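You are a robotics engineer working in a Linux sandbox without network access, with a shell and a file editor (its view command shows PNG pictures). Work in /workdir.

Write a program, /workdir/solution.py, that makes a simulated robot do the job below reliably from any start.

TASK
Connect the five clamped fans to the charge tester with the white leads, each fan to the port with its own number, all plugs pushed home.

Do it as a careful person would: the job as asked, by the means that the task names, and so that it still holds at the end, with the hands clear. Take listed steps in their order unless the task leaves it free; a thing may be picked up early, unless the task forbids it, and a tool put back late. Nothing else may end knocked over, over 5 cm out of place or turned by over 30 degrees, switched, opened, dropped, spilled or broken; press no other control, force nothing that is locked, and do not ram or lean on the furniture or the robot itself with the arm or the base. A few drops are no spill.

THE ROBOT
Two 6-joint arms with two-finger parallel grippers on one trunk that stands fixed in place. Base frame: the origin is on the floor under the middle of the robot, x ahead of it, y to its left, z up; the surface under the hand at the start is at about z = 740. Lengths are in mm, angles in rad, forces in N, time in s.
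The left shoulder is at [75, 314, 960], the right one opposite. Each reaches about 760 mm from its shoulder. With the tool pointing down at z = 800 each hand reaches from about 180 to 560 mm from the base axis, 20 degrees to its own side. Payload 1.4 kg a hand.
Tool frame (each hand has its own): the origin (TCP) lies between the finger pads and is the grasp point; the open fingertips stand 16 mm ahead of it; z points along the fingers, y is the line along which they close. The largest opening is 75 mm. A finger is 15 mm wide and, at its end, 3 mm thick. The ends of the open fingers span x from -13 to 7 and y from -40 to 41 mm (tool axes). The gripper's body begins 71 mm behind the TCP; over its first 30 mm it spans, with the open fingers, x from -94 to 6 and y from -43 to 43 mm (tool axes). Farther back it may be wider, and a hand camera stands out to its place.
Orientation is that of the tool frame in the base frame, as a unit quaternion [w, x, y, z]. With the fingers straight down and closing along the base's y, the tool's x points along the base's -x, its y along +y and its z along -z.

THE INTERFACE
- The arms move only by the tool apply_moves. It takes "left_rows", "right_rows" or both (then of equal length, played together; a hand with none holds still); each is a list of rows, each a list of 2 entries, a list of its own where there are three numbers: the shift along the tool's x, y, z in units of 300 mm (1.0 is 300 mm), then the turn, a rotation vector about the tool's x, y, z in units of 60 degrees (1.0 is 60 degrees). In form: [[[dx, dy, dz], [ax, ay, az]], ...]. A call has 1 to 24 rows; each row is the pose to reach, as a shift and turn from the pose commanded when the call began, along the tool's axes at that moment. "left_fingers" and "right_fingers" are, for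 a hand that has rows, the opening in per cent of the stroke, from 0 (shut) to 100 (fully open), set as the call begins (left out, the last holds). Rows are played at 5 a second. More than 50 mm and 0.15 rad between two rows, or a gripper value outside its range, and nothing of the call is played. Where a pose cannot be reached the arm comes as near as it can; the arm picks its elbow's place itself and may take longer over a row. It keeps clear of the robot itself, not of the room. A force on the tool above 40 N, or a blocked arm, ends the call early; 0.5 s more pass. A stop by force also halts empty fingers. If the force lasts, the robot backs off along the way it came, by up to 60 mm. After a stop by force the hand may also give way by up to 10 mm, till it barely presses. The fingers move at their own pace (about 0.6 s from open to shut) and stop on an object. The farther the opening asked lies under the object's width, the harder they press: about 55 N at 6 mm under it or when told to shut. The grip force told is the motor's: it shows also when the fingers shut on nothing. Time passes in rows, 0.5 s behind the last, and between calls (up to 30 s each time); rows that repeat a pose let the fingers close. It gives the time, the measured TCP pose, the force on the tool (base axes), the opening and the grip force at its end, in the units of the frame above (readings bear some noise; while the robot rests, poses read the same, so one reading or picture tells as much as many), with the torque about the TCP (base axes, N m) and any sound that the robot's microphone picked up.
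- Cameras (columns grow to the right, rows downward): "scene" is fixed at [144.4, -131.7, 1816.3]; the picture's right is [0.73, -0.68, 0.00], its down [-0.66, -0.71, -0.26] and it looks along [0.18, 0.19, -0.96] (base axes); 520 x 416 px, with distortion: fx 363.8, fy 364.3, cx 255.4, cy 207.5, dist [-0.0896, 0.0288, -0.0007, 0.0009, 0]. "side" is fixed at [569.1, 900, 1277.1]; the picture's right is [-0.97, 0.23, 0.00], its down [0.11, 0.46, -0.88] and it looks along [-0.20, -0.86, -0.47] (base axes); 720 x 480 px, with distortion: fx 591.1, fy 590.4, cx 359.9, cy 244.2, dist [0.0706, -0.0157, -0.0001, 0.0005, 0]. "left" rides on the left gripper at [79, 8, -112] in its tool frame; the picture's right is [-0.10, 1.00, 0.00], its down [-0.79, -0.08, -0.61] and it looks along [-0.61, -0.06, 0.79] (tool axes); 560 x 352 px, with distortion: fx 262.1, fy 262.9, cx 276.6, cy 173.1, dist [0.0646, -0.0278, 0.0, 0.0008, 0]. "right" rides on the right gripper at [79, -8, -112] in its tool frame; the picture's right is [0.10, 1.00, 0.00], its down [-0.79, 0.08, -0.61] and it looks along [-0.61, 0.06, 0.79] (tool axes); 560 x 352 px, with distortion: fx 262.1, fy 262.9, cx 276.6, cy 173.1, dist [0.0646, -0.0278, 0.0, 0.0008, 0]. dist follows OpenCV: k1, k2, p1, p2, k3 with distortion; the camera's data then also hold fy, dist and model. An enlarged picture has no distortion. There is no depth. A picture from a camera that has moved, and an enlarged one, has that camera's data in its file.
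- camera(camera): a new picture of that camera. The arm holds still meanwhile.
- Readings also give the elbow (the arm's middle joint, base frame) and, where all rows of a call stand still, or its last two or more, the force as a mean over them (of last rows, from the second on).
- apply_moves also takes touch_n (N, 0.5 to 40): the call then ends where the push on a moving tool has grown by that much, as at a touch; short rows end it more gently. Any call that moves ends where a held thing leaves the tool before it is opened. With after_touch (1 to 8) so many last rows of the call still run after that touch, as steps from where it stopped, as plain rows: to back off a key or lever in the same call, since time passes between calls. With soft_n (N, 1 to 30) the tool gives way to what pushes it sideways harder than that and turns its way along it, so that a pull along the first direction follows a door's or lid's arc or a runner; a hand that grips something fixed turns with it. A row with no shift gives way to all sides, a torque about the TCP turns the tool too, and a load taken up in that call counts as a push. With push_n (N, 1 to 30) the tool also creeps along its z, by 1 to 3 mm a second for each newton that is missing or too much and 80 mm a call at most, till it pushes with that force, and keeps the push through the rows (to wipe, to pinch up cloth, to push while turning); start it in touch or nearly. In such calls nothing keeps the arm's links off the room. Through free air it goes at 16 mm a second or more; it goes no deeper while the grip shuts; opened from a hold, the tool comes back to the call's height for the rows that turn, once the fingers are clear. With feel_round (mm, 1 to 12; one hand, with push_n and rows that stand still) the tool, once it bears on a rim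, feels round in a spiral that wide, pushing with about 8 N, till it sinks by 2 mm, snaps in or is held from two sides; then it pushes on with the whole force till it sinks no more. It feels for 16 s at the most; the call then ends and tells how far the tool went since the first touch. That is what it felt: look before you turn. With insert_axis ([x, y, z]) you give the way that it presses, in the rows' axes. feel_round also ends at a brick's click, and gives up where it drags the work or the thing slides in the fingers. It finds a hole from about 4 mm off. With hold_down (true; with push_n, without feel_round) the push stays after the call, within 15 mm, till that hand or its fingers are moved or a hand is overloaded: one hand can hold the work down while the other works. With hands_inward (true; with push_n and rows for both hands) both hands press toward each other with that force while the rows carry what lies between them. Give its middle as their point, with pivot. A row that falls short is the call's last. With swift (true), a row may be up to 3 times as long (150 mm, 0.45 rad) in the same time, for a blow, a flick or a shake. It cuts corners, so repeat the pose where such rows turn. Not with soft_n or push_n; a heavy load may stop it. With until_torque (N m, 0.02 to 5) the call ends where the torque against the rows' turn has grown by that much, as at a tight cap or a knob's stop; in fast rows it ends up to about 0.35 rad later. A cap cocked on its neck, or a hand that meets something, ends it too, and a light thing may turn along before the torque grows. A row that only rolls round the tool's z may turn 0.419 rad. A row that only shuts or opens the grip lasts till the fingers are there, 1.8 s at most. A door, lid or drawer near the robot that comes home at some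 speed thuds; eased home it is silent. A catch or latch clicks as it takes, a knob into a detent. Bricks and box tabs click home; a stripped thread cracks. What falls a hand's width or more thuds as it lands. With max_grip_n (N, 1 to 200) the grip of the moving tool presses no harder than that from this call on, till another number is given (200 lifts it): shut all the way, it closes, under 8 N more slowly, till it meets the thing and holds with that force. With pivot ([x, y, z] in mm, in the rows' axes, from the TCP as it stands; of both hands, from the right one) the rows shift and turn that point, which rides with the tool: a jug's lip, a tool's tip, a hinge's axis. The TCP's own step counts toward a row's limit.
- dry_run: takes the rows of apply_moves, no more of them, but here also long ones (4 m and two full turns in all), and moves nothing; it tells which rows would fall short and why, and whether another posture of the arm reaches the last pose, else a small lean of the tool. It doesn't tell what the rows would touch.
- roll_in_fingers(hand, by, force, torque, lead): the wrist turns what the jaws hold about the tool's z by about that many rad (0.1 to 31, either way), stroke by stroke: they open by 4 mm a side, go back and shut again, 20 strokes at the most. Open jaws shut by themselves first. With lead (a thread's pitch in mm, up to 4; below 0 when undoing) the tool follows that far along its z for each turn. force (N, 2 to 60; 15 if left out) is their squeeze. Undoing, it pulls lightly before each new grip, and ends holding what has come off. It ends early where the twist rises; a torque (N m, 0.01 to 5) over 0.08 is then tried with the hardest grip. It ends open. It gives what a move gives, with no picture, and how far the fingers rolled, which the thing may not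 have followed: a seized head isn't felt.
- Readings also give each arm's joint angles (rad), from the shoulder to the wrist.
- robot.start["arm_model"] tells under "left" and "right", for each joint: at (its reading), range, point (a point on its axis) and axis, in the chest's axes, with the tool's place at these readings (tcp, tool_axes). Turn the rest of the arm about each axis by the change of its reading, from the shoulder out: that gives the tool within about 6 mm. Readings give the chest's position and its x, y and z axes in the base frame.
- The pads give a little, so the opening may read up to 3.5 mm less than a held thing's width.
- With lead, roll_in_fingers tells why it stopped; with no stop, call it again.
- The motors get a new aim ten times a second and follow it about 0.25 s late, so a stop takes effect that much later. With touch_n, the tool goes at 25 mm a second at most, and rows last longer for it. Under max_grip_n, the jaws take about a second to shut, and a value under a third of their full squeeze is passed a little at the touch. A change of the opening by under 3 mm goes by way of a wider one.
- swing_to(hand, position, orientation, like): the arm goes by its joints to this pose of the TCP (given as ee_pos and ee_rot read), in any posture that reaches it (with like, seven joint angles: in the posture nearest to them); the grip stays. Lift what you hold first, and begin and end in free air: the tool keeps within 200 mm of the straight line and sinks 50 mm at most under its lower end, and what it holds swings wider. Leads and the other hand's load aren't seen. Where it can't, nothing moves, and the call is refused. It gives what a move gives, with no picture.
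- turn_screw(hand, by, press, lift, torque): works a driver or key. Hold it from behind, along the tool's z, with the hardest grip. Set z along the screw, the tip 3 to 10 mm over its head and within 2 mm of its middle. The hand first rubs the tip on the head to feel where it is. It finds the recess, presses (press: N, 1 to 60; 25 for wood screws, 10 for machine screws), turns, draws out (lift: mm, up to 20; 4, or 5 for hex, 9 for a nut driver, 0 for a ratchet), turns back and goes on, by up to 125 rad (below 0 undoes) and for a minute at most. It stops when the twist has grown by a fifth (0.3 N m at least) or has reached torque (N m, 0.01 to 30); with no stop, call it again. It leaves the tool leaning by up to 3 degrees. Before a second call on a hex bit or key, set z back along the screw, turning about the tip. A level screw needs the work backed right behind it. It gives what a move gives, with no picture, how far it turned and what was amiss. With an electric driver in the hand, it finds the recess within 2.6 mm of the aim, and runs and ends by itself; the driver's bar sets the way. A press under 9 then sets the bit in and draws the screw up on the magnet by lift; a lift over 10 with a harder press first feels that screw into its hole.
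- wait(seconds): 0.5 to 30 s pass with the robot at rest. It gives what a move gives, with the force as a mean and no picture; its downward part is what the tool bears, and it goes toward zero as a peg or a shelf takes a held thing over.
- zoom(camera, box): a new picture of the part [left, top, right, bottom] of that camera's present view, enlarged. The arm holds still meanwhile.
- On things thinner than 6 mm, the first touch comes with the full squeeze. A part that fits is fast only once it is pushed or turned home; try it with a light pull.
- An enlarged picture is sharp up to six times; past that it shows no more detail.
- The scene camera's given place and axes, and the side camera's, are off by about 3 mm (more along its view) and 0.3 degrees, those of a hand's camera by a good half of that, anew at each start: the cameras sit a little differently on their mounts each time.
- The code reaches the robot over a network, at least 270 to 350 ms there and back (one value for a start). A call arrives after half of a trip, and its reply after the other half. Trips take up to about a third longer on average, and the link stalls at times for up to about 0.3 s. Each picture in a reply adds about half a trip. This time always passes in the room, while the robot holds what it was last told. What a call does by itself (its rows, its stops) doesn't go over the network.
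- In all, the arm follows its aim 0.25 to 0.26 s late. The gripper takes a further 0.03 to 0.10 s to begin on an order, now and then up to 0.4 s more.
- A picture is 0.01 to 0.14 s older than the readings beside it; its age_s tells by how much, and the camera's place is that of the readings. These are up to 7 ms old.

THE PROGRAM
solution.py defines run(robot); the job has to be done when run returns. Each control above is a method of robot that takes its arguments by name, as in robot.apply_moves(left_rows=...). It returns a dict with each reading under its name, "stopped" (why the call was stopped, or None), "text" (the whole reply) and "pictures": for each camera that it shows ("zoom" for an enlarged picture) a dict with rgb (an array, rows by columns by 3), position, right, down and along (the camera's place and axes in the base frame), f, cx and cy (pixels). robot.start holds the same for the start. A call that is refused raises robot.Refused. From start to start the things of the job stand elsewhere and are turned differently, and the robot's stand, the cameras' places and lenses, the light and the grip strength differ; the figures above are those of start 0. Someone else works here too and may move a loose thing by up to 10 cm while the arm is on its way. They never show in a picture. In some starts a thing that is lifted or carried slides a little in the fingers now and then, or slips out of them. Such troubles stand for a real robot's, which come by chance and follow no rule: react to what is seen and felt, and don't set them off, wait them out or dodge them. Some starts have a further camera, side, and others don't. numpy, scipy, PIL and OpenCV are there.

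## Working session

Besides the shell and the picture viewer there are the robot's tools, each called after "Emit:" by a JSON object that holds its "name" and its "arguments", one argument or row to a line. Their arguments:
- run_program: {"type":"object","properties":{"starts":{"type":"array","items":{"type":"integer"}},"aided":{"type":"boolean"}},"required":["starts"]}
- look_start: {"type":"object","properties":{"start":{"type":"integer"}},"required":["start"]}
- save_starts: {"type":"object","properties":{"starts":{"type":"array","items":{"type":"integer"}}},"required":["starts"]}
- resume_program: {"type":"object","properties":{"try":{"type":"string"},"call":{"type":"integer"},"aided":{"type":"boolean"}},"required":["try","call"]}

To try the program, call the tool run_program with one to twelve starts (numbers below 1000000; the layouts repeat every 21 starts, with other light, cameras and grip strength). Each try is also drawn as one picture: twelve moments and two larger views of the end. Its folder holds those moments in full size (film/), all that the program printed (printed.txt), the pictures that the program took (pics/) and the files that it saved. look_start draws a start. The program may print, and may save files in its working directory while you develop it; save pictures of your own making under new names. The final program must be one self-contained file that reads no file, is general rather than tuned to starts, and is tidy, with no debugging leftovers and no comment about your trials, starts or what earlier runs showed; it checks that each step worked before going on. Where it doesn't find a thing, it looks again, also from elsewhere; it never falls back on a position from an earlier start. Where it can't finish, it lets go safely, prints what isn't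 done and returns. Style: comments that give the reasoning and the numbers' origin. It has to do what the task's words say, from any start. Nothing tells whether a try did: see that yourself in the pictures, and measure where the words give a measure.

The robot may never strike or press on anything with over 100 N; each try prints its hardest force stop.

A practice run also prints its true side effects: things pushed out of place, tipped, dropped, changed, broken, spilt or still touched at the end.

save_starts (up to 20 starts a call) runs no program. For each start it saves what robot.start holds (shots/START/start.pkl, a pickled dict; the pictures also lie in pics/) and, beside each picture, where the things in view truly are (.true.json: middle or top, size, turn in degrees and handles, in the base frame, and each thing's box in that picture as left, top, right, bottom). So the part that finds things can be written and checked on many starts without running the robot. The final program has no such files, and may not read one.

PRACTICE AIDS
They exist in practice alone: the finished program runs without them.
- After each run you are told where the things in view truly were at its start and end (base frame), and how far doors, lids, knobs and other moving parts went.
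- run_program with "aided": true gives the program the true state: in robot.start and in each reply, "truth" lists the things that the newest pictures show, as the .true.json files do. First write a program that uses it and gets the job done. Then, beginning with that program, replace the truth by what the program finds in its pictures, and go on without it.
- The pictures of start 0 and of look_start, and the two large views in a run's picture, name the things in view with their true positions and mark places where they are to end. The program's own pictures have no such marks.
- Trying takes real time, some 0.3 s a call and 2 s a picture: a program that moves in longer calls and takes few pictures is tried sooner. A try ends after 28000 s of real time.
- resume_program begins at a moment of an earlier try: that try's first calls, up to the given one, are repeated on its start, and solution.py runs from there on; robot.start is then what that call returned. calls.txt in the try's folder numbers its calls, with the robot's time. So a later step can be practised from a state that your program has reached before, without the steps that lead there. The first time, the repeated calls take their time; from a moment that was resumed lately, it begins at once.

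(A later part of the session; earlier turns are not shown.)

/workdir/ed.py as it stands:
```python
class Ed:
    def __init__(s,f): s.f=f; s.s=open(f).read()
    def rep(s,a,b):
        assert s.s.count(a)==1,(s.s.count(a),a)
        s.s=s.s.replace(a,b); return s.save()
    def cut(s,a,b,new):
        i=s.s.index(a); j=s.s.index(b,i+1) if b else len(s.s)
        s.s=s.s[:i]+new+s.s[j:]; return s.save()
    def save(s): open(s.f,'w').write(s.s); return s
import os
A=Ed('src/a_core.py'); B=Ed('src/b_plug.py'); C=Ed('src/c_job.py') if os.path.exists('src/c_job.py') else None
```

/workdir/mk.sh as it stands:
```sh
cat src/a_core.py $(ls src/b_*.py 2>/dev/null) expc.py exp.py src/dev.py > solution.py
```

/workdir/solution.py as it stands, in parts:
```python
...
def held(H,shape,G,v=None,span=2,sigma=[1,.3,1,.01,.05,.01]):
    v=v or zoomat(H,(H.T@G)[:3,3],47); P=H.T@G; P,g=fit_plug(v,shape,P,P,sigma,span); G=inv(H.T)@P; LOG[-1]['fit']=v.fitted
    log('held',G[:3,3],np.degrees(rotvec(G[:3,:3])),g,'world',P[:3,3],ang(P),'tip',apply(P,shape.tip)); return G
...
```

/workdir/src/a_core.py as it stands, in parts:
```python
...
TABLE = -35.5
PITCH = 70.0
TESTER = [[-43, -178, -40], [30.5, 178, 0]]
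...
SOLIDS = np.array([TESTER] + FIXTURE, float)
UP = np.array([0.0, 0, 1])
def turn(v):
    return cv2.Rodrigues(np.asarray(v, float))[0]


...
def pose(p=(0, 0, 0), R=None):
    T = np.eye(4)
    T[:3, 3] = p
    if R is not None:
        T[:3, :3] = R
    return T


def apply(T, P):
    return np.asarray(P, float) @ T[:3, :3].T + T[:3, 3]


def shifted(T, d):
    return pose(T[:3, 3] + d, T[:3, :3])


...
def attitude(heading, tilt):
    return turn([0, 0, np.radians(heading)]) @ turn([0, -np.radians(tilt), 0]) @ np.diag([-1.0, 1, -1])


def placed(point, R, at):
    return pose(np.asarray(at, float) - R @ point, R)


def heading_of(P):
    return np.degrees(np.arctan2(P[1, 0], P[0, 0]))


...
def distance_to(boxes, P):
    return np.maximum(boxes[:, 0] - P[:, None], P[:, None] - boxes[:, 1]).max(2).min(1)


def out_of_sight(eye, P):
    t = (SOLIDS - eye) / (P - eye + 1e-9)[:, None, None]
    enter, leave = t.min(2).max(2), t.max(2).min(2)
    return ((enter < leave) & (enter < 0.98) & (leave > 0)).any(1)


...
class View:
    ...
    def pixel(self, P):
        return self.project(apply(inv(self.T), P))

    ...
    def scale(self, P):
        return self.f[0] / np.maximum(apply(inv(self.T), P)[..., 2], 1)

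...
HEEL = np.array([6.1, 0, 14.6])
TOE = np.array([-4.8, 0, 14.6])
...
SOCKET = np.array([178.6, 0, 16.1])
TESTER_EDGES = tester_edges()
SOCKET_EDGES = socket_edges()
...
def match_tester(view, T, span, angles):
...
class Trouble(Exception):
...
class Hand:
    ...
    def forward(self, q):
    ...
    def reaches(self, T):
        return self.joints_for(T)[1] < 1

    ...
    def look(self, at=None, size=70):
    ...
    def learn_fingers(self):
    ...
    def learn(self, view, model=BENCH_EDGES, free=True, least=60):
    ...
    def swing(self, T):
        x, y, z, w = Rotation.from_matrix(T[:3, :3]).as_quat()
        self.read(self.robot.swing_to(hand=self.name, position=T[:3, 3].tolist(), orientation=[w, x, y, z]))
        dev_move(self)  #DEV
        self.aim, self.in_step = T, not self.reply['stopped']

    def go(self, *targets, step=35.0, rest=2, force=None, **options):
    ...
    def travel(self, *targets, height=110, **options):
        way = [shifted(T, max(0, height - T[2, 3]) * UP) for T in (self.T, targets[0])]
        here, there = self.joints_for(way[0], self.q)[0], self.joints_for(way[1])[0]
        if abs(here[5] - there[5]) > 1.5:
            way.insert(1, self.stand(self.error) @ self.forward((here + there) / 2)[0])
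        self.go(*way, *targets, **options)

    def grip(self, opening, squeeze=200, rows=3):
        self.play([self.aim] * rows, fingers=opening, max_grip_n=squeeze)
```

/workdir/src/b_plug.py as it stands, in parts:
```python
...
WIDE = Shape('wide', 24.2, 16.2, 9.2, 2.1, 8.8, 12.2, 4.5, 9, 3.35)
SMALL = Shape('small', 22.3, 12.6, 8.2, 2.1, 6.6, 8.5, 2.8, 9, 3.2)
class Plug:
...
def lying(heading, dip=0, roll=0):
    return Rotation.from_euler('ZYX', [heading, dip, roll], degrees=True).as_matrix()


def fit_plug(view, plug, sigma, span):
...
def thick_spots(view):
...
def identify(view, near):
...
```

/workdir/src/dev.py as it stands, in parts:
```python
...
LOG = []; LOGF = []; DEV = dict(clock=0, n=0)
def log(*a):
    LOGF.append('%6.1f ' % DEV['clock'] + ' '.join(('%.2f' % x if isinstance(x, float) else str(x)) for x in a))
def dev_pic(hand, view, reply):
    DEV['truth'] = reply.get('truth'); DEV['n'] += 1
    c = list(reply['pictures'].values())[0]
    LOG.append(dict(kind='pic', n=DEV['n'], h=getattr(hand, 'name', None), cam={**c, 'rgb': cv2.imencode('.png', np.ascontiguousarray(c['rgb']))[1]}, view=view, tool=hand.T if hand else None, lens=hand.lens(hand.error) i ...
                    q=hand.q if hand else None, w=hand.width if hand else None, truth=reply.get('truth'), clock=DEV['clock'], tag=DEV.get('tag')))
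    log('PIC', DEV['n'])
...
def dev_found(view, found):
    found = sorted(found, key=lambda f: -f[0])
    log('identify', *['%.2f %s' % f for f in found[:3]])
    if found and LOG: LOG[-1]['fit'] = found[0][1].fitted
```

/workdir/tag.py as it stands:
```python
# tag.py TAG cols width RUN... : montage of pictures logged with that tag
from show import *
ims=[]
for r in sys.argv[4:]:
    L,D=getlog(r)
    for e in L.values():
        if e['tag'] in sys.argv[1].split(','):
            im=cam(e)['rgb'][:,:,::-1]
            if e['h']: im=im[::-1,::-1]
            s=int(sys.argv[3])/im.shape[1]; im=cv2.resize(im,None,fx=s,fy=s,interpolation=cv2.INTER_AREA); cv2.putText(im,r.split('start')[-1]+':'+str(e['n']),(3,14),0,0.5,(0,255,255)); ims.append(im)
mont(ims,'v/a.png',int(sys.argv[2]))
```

```bash
cd /workdir && cat > src/c_job.py <<'E'


PAD = np.array([1.8, 0, 11.8])
HINGE = np.array([1.3, 0, 10.0])
SEARCH = [(100, 190), (110, 370), (-20, 320), (220, 320), (100, 20), (-80, 130), (0, 470), (210, 470), (330, 300)]


def channel(n):
    return PITCH * (3 - n)


def socket(n):
    return pose(SOCKET + [0, channel(n), 0])


def port(n):
    return pose([0, channel(n), 0], lying(0, 90))


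def seated(shape, mouth):
    return Plug(shape, mouth @ pose([-shape.length / 2, 0, 0]))


def hand_points(opening):
    back = np.r_[0:45:3, 45:86:8].astype(float)
    inner, rear, front = opening / 2 + 0 * back, HEEL[0] + 0 * back, TOE[0] - 0.9 * back
    outer = inner + np.maximum(2.84 + .18 * back, .55 * back - 7)
    lines = (rear, inner), (rear, outer), ((rear + front) / 2, outer), (front, inner), (front, inner + 3)
    fingers = [np.c_[x, s * y, HEEL[2] - back] for s in (-1, 1) for x, y in lines]
    ring = np.linspace(0, 2 * np.pi, 16)
    camera = [np.c_[85 + 22 * np.cos(ring), y + 0 * ring, 22 * np.sin(ring) - 119] for y in (-22, 0, 22)]
    return np.vstack(fingers + camera)


def grip_angle(G):
    return np.degrees(np.arctan2(G[2, 0], -G[0, 0]))


def spun(G, angle):
    return pose(HINGE, turn([0, np.radians(angle), 0])) @ pose(-HINGE) @ G


def grasp_pose(plug, backward, tilt, lean, opening):
    along, across = plug.P[:3, 0], min(plug.P[:3, 1], plug.P[:3, 2], key=lambda axis: abs(axis[2]))
    if (np.cross(along, across)[2] < 0) != backward:
        across = -across
    R = lying(np.degrees(np.arctan2(-across[0], across[1])), 0, lean * np.degrees(np.arcsin(across[2]))) @ attitude(0, tilt)
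    T = placed(PAD, R, apply(plug.P, [-2, 0, 0]))
    floor = plug.lowest if plug.lowest < TABLE + 8 else TABLE + 3
    lift = max(0, floor + 0.5 - apply(T, hand_points(opening))[:, 2].min())
    return shifted(T, lift * UP), lift


def tool_for(hand, mouth, depth):
    return mouth @ pose([depth, 0, 0] - hand.held.shape.tip) @ inv(hand.held.P)


def check_hold(hand):
    if hand.width < 5:
        hand.held = None
        raise Trouble('the plug has left the fingers')


def measure_hold(hand, sure=True):
    check_hold(hand)
    view, fits = hand.look(apply(hand.T, PAD), 46), []
    for angle, slide in [(a, s) for s in (0, 4, -4) for a in (0, -12, 12, -25, 25)]:
        guess = Plug(hand.held.shape, hand.T @ spun(hand.held.P, angle) @ pose([slide, 0, 0]))
        fits.append((fit_plug(view, guess, [1, .4, 1, .03, .07, .01], 2.5), abs(angle) / 300 + abs(slide) / 80))
        if sure and fits[0][0].score > 0.8:
            break
    plug = max(fits, key=lambda f: f[0].score - f[1])[0]
    dev_fit(plug, 'hold', (inv(hand.T) @ plug.P)[:3, 3], grip_angle(inv(hand.T) @ plug.P), 'was', hand.held.middle, grip_angle(hand.held.P), [(round(grip_angle(inv(hand.T) @ f[0].P)), round(float(f[0].score), 2)) for f in fits[:5]])  #DEV
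    if plug.score < 0.45:
        raise Trouble('the plug does not sit squarely in the fingers')
    hand.held = Plug(plug.shape, inv(hand.T) @ plug.P)


class Job:
    def __init__(self, robot):
        self.robot = robot
        self.left, self.right = Hand(robot, 'left', np.eye(4)), Hand(robot, 'right', np.eye(4))
        self.hand, self.bench = None, np.eye(4)
        self.in_fan, self.in_port = set(), set()
        self.bystanders, self.awkward = [], []

    def park(self, hand):
        hand.travel(self.bench @ pose([300, hand.side * 430, 980], attitude(0, 10)), fingers=75)

    def find_bench(self):
        for hand in (self.left, self.right):
            self.park(hand)
        for name in ('scene', 'scene', 'side'):
            if name in self.robot.start['pictures']:
                view = View(self.robot.camera(camera=name)['pictures'][name])
                score, T = match_tester(view, pose([-390, 0, TABLE - 740]) @ view.told, 150, [0])
                log('bench', score, (T @ inv(view.told))[:3, 3])  #DEV
                if score > 0.45:
                    self.bench = self.left.base = self.right.base = T @ inv(view.told)
                    DEV['B'] = self.bench  #DEV
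                    return
        raise Trouble('the tester is not in sight')

    def use(self, hand):
        if self.hand not in (None, hand):
            self.park(self.hand)
        self.hand = hand
        if not hand.in_step:
            hand.go(shifted(hand.T, max(10, 110 - hand.T[2, 3]) * UP))
            hand.swing(hand.forward(np.clip(hand.q, *(hand.limits + [0.15, -0.15]).T))[0])
        if not hand.calibrated:
            self.calibrate(hand)

    def calibrate(self, hand):
        good = 0
        for x, y, z, heading, tilt in ((-10, 90, 130, 0, 0), (10, 10, 90, -30, 5), (-20, 170, 80, -30, 0),
                                       (-10, 60, 80, 20, 12), (-52, 85, 75, 0, 0)):
            hand.go(pose([x, hand.side * y, z], attitude(hand.side * heading, tilt)), fingers=75)
            good += hand.learn(hand.look(), self.landmarks())
        if good < 3 or not hand.learn_fingers():
            raise Trouble(f'the {hand.name} camera does not show the tester clearly')
        hand.calibrated = True
        log('calibrated', hand.error[:6] * 1000, hand.error[6:])  #DEV
        DEV[hand.name] = hand.mount, hand.error, hand.doubt  #DEV

    def landmarks(self):
        free = [min((abs(y - channel(n)) for n in self.in_fan), default=PITCH) > 10 for y in SOCKET_EDGES[:, 1]]
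        return np.vstack([TESTER_EDGES, SOCKET_EDGES[free]])

    def finished_plugs(self):
        return [seated(SMALL, socket(n)) for n in self.in_fan] + [seated(WIDE, port(n)) for n in self.in_port]

    def room(self, T, opening):
        stand = apply(self.bench, [[-500, -700, 0], [165, 700, 895]])
        standing = [[[-6, channel(n) - 9, 0], [6, channel(n) + 9, 35]] for n in self.in_port]
        return distance_to(np.array([*SOLIDS, stand, *standing]), apply(T, hand_points(opening))).min()

    def overlook(self, point, distance, heading=0):
        hand = self.hand
        sight = hand.mount[:3, 3] * [1, 0, 1] + distance * np.array([-.342, 0, .94])
        for heading in (heading, heading / 2, 0):
            for tilt in range(-10, 70, 5):
                T = placed(sight, attitude(heading, tilt), point)
                T[2, 3] = max(T[2, 3], 45)
                if hand.reaches(T) and self.room(T, 30) > 15:
                    hand.travel(T, fingers=30)
                    view = hand.look()
                    if not hand.learn(view, self.landmarks()):
                        hand.local = np.eye(4)
                        view.T = hand.T @ view.lens
                    return view
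        return None

    def scan(self, point, distance=280, heading=0):
        view = self.overlook(np.array([point[0], point[1], TABLE]), distance, heading)
        plugs = []
        for spot in thick_spots(view) if view else []:
            known = self.finished_plugs() + plugs
            if all(norm(view.pixel(spot) - view.pixel(p.middle)) > 17 * view.scale(p.middle) for p in known):
                plugs += filter(None, [identify(view, spot)])
        log('scan', point, plugs)  #DEV
        return plugs

    def inspect(self, plug):
        heading = (heading_of(plug.P) + 90) % 180 - 90
        near = sorted(self.scan(plug.middle, 220, np.clip(heading, -50, 50)), key=lambda p: norm(p.middle - plug.middle))
        for middle in [p.middle for p in near if norm(p.middle - plug.middle) < 25] or [plug.middle]:
            found = identify(self.hand.look(middle, 80), middle)
            if found and found.shape is plug.shape:
                return found
        raise Trouble(f'the {plug.shape.name} plug is not where it was seen')

    def plan_grasp(self, plug, tilts):
        options = []
        for backward in (False, True):
            for rank, tilt in enumerate(tilts):
                for opening in (plug.shape.width + 16, plug.shape.width + 7):
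                    for lean in (1, 0.5, 0):
                        T, lift = grasp_pose(plug, backward, tilt, lean, opening)
                        room = self.room(T, opening)
                        blind = out_of_sight(apply(T, self.hand.mount[:3, 3]), apply(plug.P, plug.shape.body)).mean()
                        cost = (100 * backward + rank + 3 * (1 - lean) + 3 * max(0, lift - 3) - opening / 6
                                + 2 * blind + max(0, 5 - room))
                        if room > 1.5:
                            options.append((cost, T, (backward, tilt, lean, opening)))
        for _, T, grasp in sorted(options, key=lambda option: option[0]):
            if self.hand.reaches(T) and self.hand.reaches(shifted(T, 12 * UP)):
                return grasp
        raise Trouble(f'the fingers cannot get at the {plug.shape.name} plug')

    def follow(self, plug, span):
        hand = self.hand
        if out_of_sight(apply(hand.T, hand.mount[:3, 3]), apply(plug.P, plug.shape.body)).mean() > 0.3:
            hand.learn(hand.look(), self.landmarks(), free=False)
            return plug
        view = hand.look(plug.middle, 60)
        found = fit_plug(view, plug, [2, 2, 2, .03, .02, .05], 3)
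        if found.score < 0.8:
            steps = [view.T[:3, :2] @ [np.cos(a), np.sin(a)] * span for a in np.radians(range(0, 360, 60))]
            others = [fit_plug(view, Plug(plug.shape, shifted(plug.P, d)), [2, 2, 2, .03, .02, .05], 3) for d in steps]
            found = max([found] + others, key=lambda p: p.score)
        dev_fit(found, 'follow')  #DEV
        if found.score < 0.55:
            raise Trouble(f'the {plug.shape.name} plug is no longer under the hand')
        return found

    def take(self, plug, tilts):
        hand, bias = self.hand, np.zeros(3)
        grasp = self.plan_grasp(plug, tilts)
        log('take', plug, grasp)  #DEV
        hand.travel(shifted(grasp_pose(plug, *grasp)[0], 30 * UP), height=50, fingers=grasp[3])
        plug = self.follow(plug, 5)
        hand.go(shifted(grasp_pose(plug, *grasp)[0], 11 * UP), step=8)
        plug = self.follow(plug, 3)
        for attempt in range(5):
            T = shifted(grasp_pose(plug, *grasp)[0], -bias)
            hand.go(shifted(T, 7 * UP), T, step=6)
            plug = self.follow(plug, 3)
            miss = apply(hand.T, PAD) - apply(grasp_pose(plug, *grasp)[0], PAD)
            log('miss', miss @ plug.P[:3, 0], miss)  #DEV
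            if abs(miss @ plug.P[:3, 0]) < 1.5 + 0.3 * attempt and abs(miss[2]) < 1.2 + 0.3 * attempt and norm(miss) < 5:
                break
            bias = np.clip(bias + 0.7 * miss, -4, 4)
        else:
            raise Trouble(f'the fingers do not get down beside the {plug.shape.name} plug')
        G = inv(hand.T) @ plug.P
        on_edge = abs(G[1, 2]) > abs(G[1, 1])
        hand.grip(0)
        log('gripped', hand.width)  #DEV
        if not -2.6 < hand.width - (plug.shape.thick if on_edge else plug.shape.width) < 0.4:
            raise Trouble(f'the fingers stopped at {hand.width:.1f} mm, which is not a {plug.shape.name} plug')
        hand.held = Plug(plug.shape, pose(G[:3, 3] * [1, 0, 1], lying(0, grip_angle(G) - 180, 90 * on_edge)))
        hand.go(shifted(hand.T, 25 * UP), step=12)
        check_hold(hand)
        return not grasp[0] and not on_edge

    def release(self):
        hand = self.hand
        hand.held = None
        hand.go(hand.T, rest=3)
        hand.grip(max(hand.width + 4, 28))
        hand.go(shifted(hand.T, 60 * UP), step=20)

    def resting_pose(self, spot):
        hand, options = self.hand, []
        for heading in range(-90, 91, 15):
            for dip in (0, 15, 30, 50, -15):
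                for roll in (0, 55, -55, 180, 125, -125):
                    plug = Plug(hand.held.shape, pose([*spot, 0], lying(heading, dip, roll)))
                    T = shifted(plug.P, (TABLE + 2 - plug.lowest) * UP) @ inv(hand.held.P)
                    lift = max(0, TABLE + 2 - apply(T, hand_points(28))[:, 2].min())
                    if lift < 8 and T[2, 2] < -0.6 and self.room(T, 28) > 5:
                        options.append((abs(heading) + abs(dip) + 3 * lift + abs(roll) / 4, shifted(T, lift * UP)))
        for _, T in sorted(options, key=lambda option: option[0]):
            if hand.reaches(T):
                return T
        raise Trouble('there is no place to put the plug down')

    def dangle(self, y):
        hand = self.hand
        high = attitude(0, 88)
        start = hand.T[:3, 3]
        hand.travel(pose(start * [1, 1, 0] + [0, 0, 130], attitude(0, 50)), pose([start[0], start[1], 330], high),
                    pose([135, start[1], 375], high), pose([135, y + 55, 375], high), height=70, step=30, rest=6)
        check_hold(hand)
        hand.go(pose([135, y + 55, 275], attitude(0, 83)), pose([112, y + 25, 170], attitude(0, 53)), step=18, rest=0)

    def push_home(self, mouth, sight):
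        hand, bias = self.hand, np.zeros(3)
        way, nose = mouth[:3, 0], hand.held.shape.nose
        for lean in (0, 2, 4, 6, 8):
            aim = mouth @ pose(R=lying(0, -lean))
            if hand.reaches(tool_for(hand, aim, -3)) and hand.reaches(tool_for(hand, aim, nose)):
                break
        else:
            raise Trouble('the arm cannot line the plug up')

        def tip():
            return apply(inv(mouth) @ hand.T @ hand.held.P, hand.held.shape.tip)

        for attempt in range(4):
            hand.go(*[shifted(tool_for(hand, aim, depth), -bias) for depth in (-9, -2)], step=4)
            hand.learn(hand.look(mouth[:3, 3], sight), self.landmarks(), free=False, least=20)
            miss = tip() * [0, 1, 1]
            log('lined up', tip(), lean)  #DEV
            if norm(miss) < 1.5 + 0.3 * attempt:
                break
            bias += 0.7 * mouth[:3, :3] @ miss
        hand.go(shifted(tool_for(hand, aim, 1.5), -bias), step=2, force=way)
        for push in range(3, 19, 2):
            try:
                hand.go(tool_for(hand, aim, nose), step=2, force=push * way, rest=3)
            except Stopped:
                if 'snap' not in hand.reply['text']:
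                    raise
            log('push', push, tip())  #DEV
            if 'snap' in hand.reply['text']:
                return True
            check_hold(hand)
            if norm(tip()[1:]) > 5 or tip()[0] > nose + 5 or push >= 9 and tip()[0] < 1.2:
                break
        hand.go(hand.T, rest=3)
        hand.go(shifted(hand.T, -16 * way), step=4)
        return False

    def fan_tilts(self, n):
        plug = seated(SMALL, socket(n))
        return [tilt for tilt in (34, 38, 30, 42, 26, 46, 22, 49) if self.hand.reaches(grasp_pose(plug, False, tilt - 2, 0, 12)[0])]

    def find_small(self, n):
        for hand in (self.right, self.left) if n > 3 else (self.left, self.right):
            self.use(hand)
            self.bystanders = []
            for x, y in SEARCH:
                plugs = self.scan((x, hand.side * y))
                self.bystanders += plugs
                smalls = [p for p in plugs if p.shape is SMALL]
                if smalls:
                    return min(smalls, key=self.remoteness)
        raise Trouble('no loose small plug is in sight')

    def remoteness(self, plug):
        failures = sum(norm(plug.middle - middle) < 20 for middle in self.awkward)
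        y = self.hand.side * plug.middle[1]
        return 200 * failures + (y + min(0, -60 * self.hand.side * plug.P[1, 0]) if y > -60 else 800)

    def fan_end(self, n):
        plug = self.find_small(n)
        hand, y = self.hand, channel(n)
        self.awkward.append(plug.middle)
        tilts = self.fan_tilts(n)
        square = self.take(self.inspect(plug), tilts + [tilt for tilt in (34, 26, 18, 10, 2, 42, -6) if tilt not in tilts])
        self.dangle(y)
        if not square or not tilts or not min(tilts) - 5 < grip_angle(hand.held.P) < 53:
            hand.travel(self.resting_pose((135, y)), step=18)
            return self.release()
        self.enter_fan(n)

    def enter_fan(self, n):
        hand, mouth = self.hand, shifted(socket(n), -0.7 * UP)
        hand.go(shifted(tool_for(hand, mouth, -25), [0, 10, 40]), shifted(tool_for(hand, mouth, -25), 20 * UP), step=18)
        hand.learn(hand.look(), self.landmarks(), least=30)
        for _ in range(4):
            hand.go(tool_for(hand, mouth, -60), step=12)
            measure_hold(hand)
            hand.go(tool_for(hand, mouth, -14), step=12)
            if self.push_home(mouth, 110):
                self.in_fan.add(n)
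                return self.release()
        raise Trouble(f'the small plug does not go into fan {n}')

    def find_wide(self, n):
        landing = np.array([95, channel(n) + 45, TABLE])

        def doubt(plug):
            unmoved = any(norm(plug.middle - other.middle) < 12 and plug.P[:3, 0] @ other.P[:3, 0] > 0.97 for other in self.bystanders)
            paired = any(other.shape is SMALL and norm(plug.middle - other.middle) < 60 and plug.P[:3, 0] @ other.P[:3, 0] > 0.97 for other in plugs)
            return norm(plug.middle - landing) + 150 * unmoved + 100 * paired

        for offset, distance in (([0, 0, 0], 260), ([-50, 40, 0], 280), ([40, -60, 0], 280)):
            plugs = self.scan(landing + offset, distance)
            wides = [p for p in plugs if p.shape is WIDE and doubt(p) < 160]
            if wides:
                return min(wides, key=doubt)
        raise Trouble(f'the free plug of lead {n} is not in sight')

    def stand_up(self, y, goal):
        hand, G = self.hand, self.hand.held.P
        first, wall = grip_angle(G), TESTER[0][0] - 2.0

        def against_wall(angle):
            tilt = np.interp(angle, [35, 92], [-10, 4])
            depth = np.interp(angle - tilt, [35, 55, 80], [-8, -10, -6])
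            return placed(apply(spun(G, angle - first), WIDE.tip), attitude(0, tilt), [wall, y, depth])

        hand.travel(shifted(against_wall(first), [-8, 0, 0]), height=55)
        hand.learn(hand.look(), self.landmarks())
        hand.go(shifted(against_wall(first), [-1, 0, 0]), step=4, rest=0)
        hand.grip(0, 1, 5)
        angle, push = first, 1.2
        for _ in range(12):
            T = against_wall(min(angle + 15, goal))
            hand.go(T, step=3, force=np.array([push, 0, 0]))
            check_hold(hand)
            while angle < 120 and apply(hand.T @ spun(G, angle - first), WIDE.tip)[0] > wall:
                angle += 1
            log('pivot', push, angle, apply(hand.T @ spun(G, angle - first), WIDE.tip))  #DEV
            if angle > goal - 3:
                break
            push = np.clip(push + 0.12 * (T[0, 3] - hand.T[0, 3]), 0.5, 4.5)
        hand.grip(0)
        hand.held = Plug(WIDE, spun(G, angle - first))
        hand.go(shifted(hand.T, [-10, 0, 0]), placed(PAD, attitude(0, 0), [-82, y, 28]), step=12)
        measure_hold(hand, sure=False)

    def port_end(self, n):
        self.use(self.right if n > 3 else self.left)
        hand, y = self.hand, channel(n)
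        if not self.take(self.inspect(self.find_wide(n)), [30, 24, 18, 36, 10, 2, 42, -6]):
            hand.travel(self.resting_pose((105, y + 45)), height=60, step=18)
            return self.release()
        measure_hold(hand)
        upright = next((tilt for tilt in range(-10, 20, 2) if hand.reaches(pose([0, y, 35], attitude(0, tilt)))), 20)
        for _ in range(6):
            if grip_angle(hand.held.P) < 86 + upright:
                self.stand_up(min(y + 35, 155), max(86, 92 + upright))
                continue
            hand.travel(tool_for(hand, port(n), -14), height=55)
            hand.learn(hand.look(), self.landmarks())
            if self.push_home(port(n), 90):
                self.in_port.add(n)
                return self.release()
            hand.travel(placed(PAD, attitude(0, 0), [-82, y + 35, 28]), height=55)
            measure_hold(hand, sure=False)
        raise Trouble(f'the wide plug does not go into port {n}')

    def recover(self, n):
        hand = self.hand
        for _ in range(3):
            try:
                if hand.held and hand.width > 5:
                    try:
                        hand.go(hand.T, rest=3)
                        spot = (130, channel(n)) if hand.held.shape is SMALL else (105, channel(n) + 45)
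                        hand.travel(self.resting_pose(spot), height=60, step=18, max_grip_n=200)
                    finally:
                        hand.held = None
                return self.release()
            except (Trouble, self.robot.Refused) as why:
                log('recover', why)  #DEV

    def connect(self, n):
        for _ in range(4):
            try:
                log('=== fan' if n not in self.in_fan else '=== port', n)  #DEV
                self.port_end(n) if n in self.in_fan else self.fan_end(n)
            except (Trouble, self.robot.Refused) as why:
                log('TROUBLE', why)  #DEV
                dev_side(self, 'trouble')  #DEV
                print(f'Lead {n}: {why}.')
                self.recover(n)
            if n in self.in_port:
                DEV['tag'] = 'done'  #DEV
                self.overlook(np.array([40, channel(n), 0]), 300)  #DEV
                dev_side(self, 'done')  #DEV
                return


def run(robot):
    job = Job(robot)
    job.find_bench()
    for n in (5, 4, 3, 2, 1):
        job.connect(n)
    job.park(job.hand)
    print('fans', sorted(job.in_fan), 'ports', sorted(job.in_port))
    dev_side(job, 'end')  #DEV
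E
cat >> src/dev.py <<'E'
def dev_fit(plug, what, *more):
    log(what, plug, *more)
    if hasattr(plug, 'fitted'): LOG[-1]['fit'] = plug.fitted; LOG[-1]['what'] = what
def dev_side(job, tag, P=(100, 0, 20), size=420):
    robot = job.robot; cam = 'side' if 'side' in robot.start['pictures'] else 'scene'
    v = View(robot.start['pictures'][cam]); v.T = job.bench @ v.told; P = np.array(P, float)
    uv = v.pixel(P); s = size / 2 * v.f[0] / norm(v.T[:3, 3] - P)
    r = robot.zoom(camera=cam, box=[int(max(0, uv[0] - s * 1.3)), int(max(0, uv[1] - s)), int(min(v.w, uv[0] + s * 1.3)), int(min(v.h, uv[1] + s))])
    v = View(r['pictures']['zoom']); v.T = job.bench @ v.told; DEV['tag'] = tag; dev_pic(None, v, r); DEV['tag'] = None
E
python3 - <<'E'
from ed import *
D=Ed('src/dev.py'); D.rep("    log('identify',","    if view.f[0] > 300: log('identify',")
D.rep("view=view, tool=","view=view, load=(hand.held.shape.name, hand.held.P) if hand and hand.held else None, tool=")
D.rep("def dev_pic(hand, view, reply):\n","def dev_pic(hand, view, reply):\n    for e in LOG[-3:]:\n        if 'view' in e: e['T'] = e.pop('view').T\n")
E
echo 'cat src/a_core.py src/b_plug.py src/c_job.py $1 src/dev.py > solution.py' > mk.sh; sh mk.sh; python3 -c "import solution"
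```

```text
(no output)
```

Emit:
{"name": "run_program", "arguments": {
  "starts": [0,1,3]
}}

```text
start 0: the program ran to its end; ended at 842 s after 422 calls; force stops 0; side effects: none; picture: runs/017_start0/film.png
truly, at the start (base frame, mm): charging lead middle [543.0, 265.0, 742.0]; wide plug middle [603.0, 335.0, 744.0], turned -54.0 degrees; small plug middle [628.0, 301.0, 744.0], turned -54.0 degrees; charging lead middle [449.0, 347.0, 742.0]; wide plug middle [538.0, 374.0, 744.0], turned -86.0 degrees; small plug middle [541.0, 332.0, 744.0], turned -86.0 degrees; charging lead middle [355.0, 238.0, 742.0]; wide plug middle [424.0, 300.0, 744.0], turned -61.0 degrees; small plug middle [444.0, 263.0, 744.0], turned -61.0 degrees; charging lead middle [437.0, -157.0, 757.0]; wide plug middle [464.0, -85.0, 744.0], turned -104.0 degrees; small plug middle [455.0, -125.0, 745.0], turned -104.0 degrees; charging lead middle [521.0, -167.0, 742.0]; wide plug middle [610.0, -195.0, 744.0], turned -121.0 degrees; small plug middle [588.0, -231.0, 744.0], turned -121.0 degrees
truly, at the end (base frame, mm): charging lead middle [458.0, 83.0, 778.0]; wide plug middle [499.0, 138.0, 748.0], turned -104.0 degrees; small plug middle [563.0, 90.0, 790.0], turned -90.0 degrees; charging lead middle [449.0, 347.0, 742.0]; wide plug middle [538.0, 374.0, 744.0], turned -86.0 degrees; small plug middle [541.0, 332.0, 744.0], turned -86.0 degrees; charging lead middle [453.0, 13.0, 781.0]; wide plug middle [497.0, 73.0, 748.0], turned -73.0 degrees; small plug middle [563.0, 20.0, 790.0], turned -90.0 degrees; charging lead middle [470.0, -118.0, 763.0]; wide plug middle [488.0, -76.0, 748.0], turned 23.0 degrees; small plug middle [563.0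, -120.0, 791.0], turned -90.0 degrees; charging lead middle [451.0, -89.0, 789.0]; wide plug middle [396.0, -50.0, 786.0], turned -91.0 degrees; small plug middle [563.0, -50.0, 790.0], turned -91.0 degrees
Lead 5: the fingers do not get down beside the wide plug.
Lead 5: the plug does not sit squarely in the fingers.
Lead 5: the wide plug is no longer under the hand.
Lead 4: the small plug is not where it was seen.
Lead 3: stopped in row 6 (left hand): the arm was blocked; the commanded pose is now the measured one.
Lead 3: the wide plug is no longer under the hand.
Lead 3: the wide plug is no longer under the hand.
Lead 2: the plug does not sit squarely in the fingers.
^^^^^
  File "solution.py", line 811, in inspect
    near = sorted(self.scan(plug.middle, 220, np.clip(heading, -50, 50)), key=lambda p: norm(p.middle - plug.middle))
                  ~~~~~~~~~^^^^^^^^^^^^^^^^^^^^^^^^^^^^^^^^^^^^^^^^^^^^^
  File "solution.py", line 805, in scan
    plugs += filter(None, [identify(view, spot)])
                           ~~~~~~~~^^^^^^^^^^^^
  File "solution.py", line 643, in identify
    dev_found(view, found)  #DEV
    ~~~~~~~~~^^^^^^^^^^^^^
  File "solution.py", line 1132, in dev_found
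    if found and LOG: LOG[-1]['fit'] = found[0][1].fitted
                                       ^^^^^^^^^^^^^^^^^^
AttributeError: 'Plug' object has no attribute 'fitted'

start 1: the program ran to its end; ended at 1093 s after 559 calls; force stops 0; side effects: none; picture: runs/017_start1/film.png
truly, at the start (base frame, mm): charging lead middle [401.0, 508.0, 742.0]; wide plug middle [486.0, 545.0, 744.0], turned -79.0 degrees; small plug middle [494.0, 504.0, 744.0], turned -79.0 degrees; charging lead middle [375.0, 427.0, 742.0]; wide plug middle [468.0, 425.0, 744.0], turned -104.0 degrees; small plug middle [457.0, 384.0, 744.0], turned -104.0 degrees; charging lead middle [485.0, 306.0, 742.0]; wide plug middle [578.0, 304.0, 744.0], turned -105.0 degrees; small plug middle [567.0, 263.0, 744.0], turned -105.0 degrees; charging lead middle [461.0, -159.0, 742.0]; wide plug middle [554.0, -183.0, 744.0], turned -126.0 degrees; small plug middle [529.0, -217.0, 744.0], turned -126.0 degrees; charging lead middle [399.0, -292.0, 742.0]; wide plug middle [492.0, -301.0, 744.0], turned -108.0 degrees; small plug middle [479.0, -340.0, 744.0], turned -108.0 degrees
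truly, at the end (base frame, mm): charging lead middle [410.0, 183.0, 778.0]; wide plug middle [285.0, 220.0, 748.0], turned 8.0 degrees; small plug middle [563.0, 210.0, 790.0], turned -90.0 degrees; charging lead middle [447.0, 99.0, 791.0]; wide plug middle [396.0, 140.0, 786.0], turned -90.0 degrees; small plug middle [563.0, 140.0, 790.0], turned -90.0 degrees; charging lead middle [445.0, 29.0, 794.0]; wide plug middle [394.0, 70.0, 787.0], turned -90.0 degrees; small plug middle [563.0, 70.0, 790.0], turned -90.0 degrees; charging lead middle [450.0, -114.0, 791.0]; wide plug middle [396.0, -70.0, 786.0], turned -90.0 degrees; small plug middle [563.0, -70.0, 790.0], turned -90.0 degrees; charging lead middle [446.0, -41.0, 791.0]; wide plug middle [395.0, 0.0, 787.0], turned -90.0 degrees; small plug middle [563.0, 0.0, 790.0], turned -90.0 degrees
Lead 2: the wide plug does not go into port 2.
Lead 1: stopped in row 8 (left hand): the held thing left the tool; the commanded pose is now the measured one.
end
    if not self.take(self.inspect(self.find_wide(n)), [30, 24, 18, 36, 10, 2, 42, -6]):
                                  ~~~~~~~~~~~~~~^^^
  File "solution.py", line 1006, in find_wide
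    plugs = self.scan(landing + offset, distance)
  File "solution.py", line 805, in scan
    plugs += filter(None, [identify(view, spot)])
                           ~~~~~~~~^^^^^^^^^^^^
  File "solution.py", line 643, in identify
    dev_found(view, found)  #DEV
    ~~~~~~~~~^^^^^^^^^^^^^
  File "solution.py", line 1132, in dev_found
    if found and LOG: LOG[-1]['fit'] = found[0][1].fitted
                                       ^^^^^^^^^^^^^^^^^^
AttributeError: 'Plug' object has no attribute 'fitted'

start 3: the program ran to its end; ended at 110 s after 53 calls; force stops 0; side effects: none; picture: runs/017_start3/film.png
truly, at the start (base frame, mm): charging lead middle [446.0, 478.0, 742.0]; wide plug middle [536.0, 497.0, 744.0], turned -91.0 degrees; small plug middle [535.0, 455.0, 744.0], turned -91.0 degrees; charging lead middle [416.0, 307.0, 742.0]; wide plug middle [495.0, 355.0, 744.0], turned -72.0 degrees; small plug middle [508.0, 315.0, 744.0], turned -72.0 degrees; charging lead middle [509.0, 256.0, 742.0]; wide plug middle [579.0, 317.0, 744.0], turned -62.0 degrees; small plug middle [599.0, 280.0, 744.0], turned -62.0 degrees; charging lead middle [499.0, -217.0, 742.0]; wide plug middle [585.0, -183.0, 744.0], turned -81.0 degrees; small plug middle [592.0, -224.0, 744.0], turned -81.0 degrees; charging lead middle [377.0, -314.0, 742.0]; wide plug middle [466.0, -286.0, 744.0], turned -85.0 degrees; small plug middle [469.0, -328.0, 744.0], turned -85.0 degrees
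truly, at the end (base frame, mm): charging lead middle [446.0, 478.0, 742.0]; wide plug middle [536.0, 497.0, 744.0], turned -91.0 degrees; small plug middle [535.0, 455.0, 744.0], turned -91.0 degrees; charging lead middle [416.0, 307.0, 742.0]; wide plug middle [495.0, 355.0, 744.0], turned -72.0 degrees; small plug middle [508.0, 315.0, 744.0], turned -72.0 degrees; charging lead middle [509.0, 256.0, 742.0]; wide plug middle [579.0, 317.0, 744.0], turned -62.0 degrees; small plug middle [599.0, 280.0, 744.0], turned -62.0 degrees; charging lead middle [502.0, -125.0, 781.0]; wide plug middle [545.0, -65.0, 748.0], turned -74.0 degrees; small plug middle [613.0, -120.0, 790.0], turned -90.0 degrees; charging lead middle [377.0, -314.0, 742.0]; wide plug middle [466.0, -286.0, 744.0], turned -85.0 degrees; small plug middle [469.0, -328.0, 744.0], turned -85.0 degrees
^^^^^
  File "solution.py", line 811, in inspect
    near = sorted(self.scan(plug.middle, 220, np.clip(heading, -50, 50)), key=lambda p: norm(p.middle - plug.middle))
                  ~~~~~~~~~^^^^^^^^^^^^^^^^^^^^^^^^^^^^^^^^^^^^^^^^^^^^^
  File "solution.py", line 805, in scan
    plugs += filter(None, [identify(view, spot)])
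                           ~~~~~~~~^^^^^^^^^^^^
  File "solution.py", line 643, in identify
    dev_found(view, found)  #DEV
    ~~~~~~~~~^^^^^^^^^^^^^
  File "solution.py", line 1132, in dev_found
    if found and LOG: LOG[-1]['fit'] = found[0][1].fitted
                                       ^^^^^^^^^^^^^^^^^^
AttributeError: 'Plug' object has no attribute 'fitted'
```

```bash
cd /workdir && python3 - <<'E'
from ed import *
D=Ed('src/dev.py'); D.rep("if found and LOG: LOG[-1]['fit'] = found[0][1].fitted","if found and hasattr(found[0][1], 'fitted'): LOG[-1]['fit'] = found[0][1].fitted")
D.rep("[-700:]","[-300:]")
E
python3 tag.py trouble,done 5 270 017_start0 017_start1; grep -E "===|TROUBLE|take|gripped|hold|lined|TEXT" runs/017_start0/log.txt | cut -c1-150 | head -60
```

```text
   5.4 === fan 5
  35.4 take small(60.3 -144.7 -28.3|h-14 p-2 r2|1.00) (False, 26, 1, 28.6)
  48.9 gripped 11.20
  56.9 TEXT ['heard: thud']
  70.5 hold small(101.9 -140.3 16.2|h0 p3 r1|1.00) [-0.3  0.  14.3] 25.12 was [-0.2 -0.  13.4] 27.84 [(25, 1.0)]
  76.0 lined up [-2.8 -1.3 -1.1] 0
  78.8 lined up [-0.3  0.7 -0.4] 0
  93.0 TEXT ['heard: snap']
  99.5 === port 5
 107.8 take wide(55.6 -179.2 -30.7|h-26 p1 r0|1.00) (False, 30, 1, 32.2)
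 129.7 TROUBLE the fingers do not get down beside the wide plug
 137.6 === port 5
 147.0 take wide(55.9 -179.8 -30.8|h-26 p1 r-0|1.00) (False, 30, 1, 32.2)
 171.2 gripped 14.90
 173.5 hold wide(58.1 -183.9 -6.5|h-26 p1 r0|0.69) [-0.2  0.1 14.5] 29.05 was [ 2.8 -0.  14.5] 30.02 [(27, 0.52), (26, 0.48), (39, 0.39), (6, 0.35), (
 194.1 hold wide(-63.9 -108.6 29.5|h-10 p-87 r-10|0.42) [3.9 0.  8.9] 91.40 was [ 4.3  0.1 13.6] 87.05 [(90, 0.27), (76, 0.28), (96, 0.27), (65, 0.34)
 194.1 TROUBLE the plug does not sit squarely in the fingers
 208.2 === port 5
 218.0 take wide(96.3 -95.0 -24.1|h-59 p-1 r-36|0.97) (False, 30, 0, 32.2)
 229.3 TROUBLE the wide plug is no longer under the hand
 236.3 === fan 4
 245.8 TROUBLE the small plug is not where it was seen
 256.2 === fan 4
 264.3 take small(193.6 -252.6 -30.5|h-31 p-1 r-1|1.00) (False, 34, 1, 28.6)
 277.3 gripped 11.20
 299.7 hold small(101.2 -69.8 14.7|h0 p0 r-0|1.00) [-0.1 -0.  14.9] 33.73 was [-0.   0.  14.8] 33.97 [(34, 1.0)]
 305.2 lined up [-3.  -0.4 -0.9] 0
 319.4 TEXT ['heard: snap']
 325.6 === port 4
 334.7 take wide(91.0 -21.7 -25.6|h27 p-21 r-0|1.00) (False, 30, 1, 32.2)
 348.1 gripped 14.90
 350.3 hold wide(92.6 -19.5 -2.3|h27 p-20 r0|0.89) [ 1.1  0.1 13.4] 50.68 was [ 1.1 -0.  13.6] 51.07 [(51, 0.89)]
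 373.9 hold wide(-86.0 -36.6 24.4|h-2 p-70 r-1|0.84) [ 4.1  0.1 14.7] 69.48 was [ 3.   0.1 13. ] 83.68 [(80, 0.51), (79, 0.49), (82, 0.5), (58, 0.47),
 394.4 hold wide(-87.5 -35.9 24.8|h-1 p-77 r-1|1.00) [ 5.9  0.1 13.9] 76.38 was [ 5.1  0.1 13.9] 83.48 [(76, 1.0), (76, 1.0), (76, 1.0), (61, 0.38), (
 400.8 lined up [-3.8  0.3  2.6] 0
 403.6 lined up [-0.6  0.4 -3.2] 0
 406.6 lined up [-3.1 -0.3  0.8] 0
 419.4 TEXT ['heard: snap']
 428.9 === fan 3
 464.3 take small(47.9 245.8 -30.9|h29 p-1 r2|1.00) (False, 34, 1, 28.6)
 481.2 gripped 11.20
 503.2 hold small(99.4 0.4 16.7|h0 p-0 r-0|1.00) [ 2.8 -0.  13.3] 34.04 was [ 2.2  0.  13.6] 33.88 [(34, 1.0)]
 508.7 lined up [-3.9 -1.2  1.2] 0
 511.5 lined up [-4.9  0.4  0. ] 0
 529.7 TEXT ['stops so far: 1', 'stopped in row 6 (left hand): the arm was blocked; the commanded pose is now the measured one']
 529.7 TROUBLE stopped in row 6 (left hand): the arm was blocked; the commanded pose is now the measured one
 531.9 TEXT ['stops so far: 1']
 535.9 TEXT ['stops so far: 1']
 537.6 TEXT ['stops so far: 1']
 539.2 TEXT ['stops so far: 1']
 542.1 TEXT ['stops so far: 1']
 542.1 === fan 3
 546.0 TEXT ['stops so far: 1']
 551.9 TEXT ['stops so far: 1']
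 551.9 take small(135.5 -2.6 -28.4|h15 p-10 r-2|0.97) (False, 18, 1, 28.6)
 557.7 TEXT ['stops so far: 1']
 560.5 TEXT ['stops so far: 1']
 563.4 TEXT ['stops so far: 1']
 566.2 TEXT ['stops so far: 1']
 568.4 TEXT ['stops so far: 1']
```

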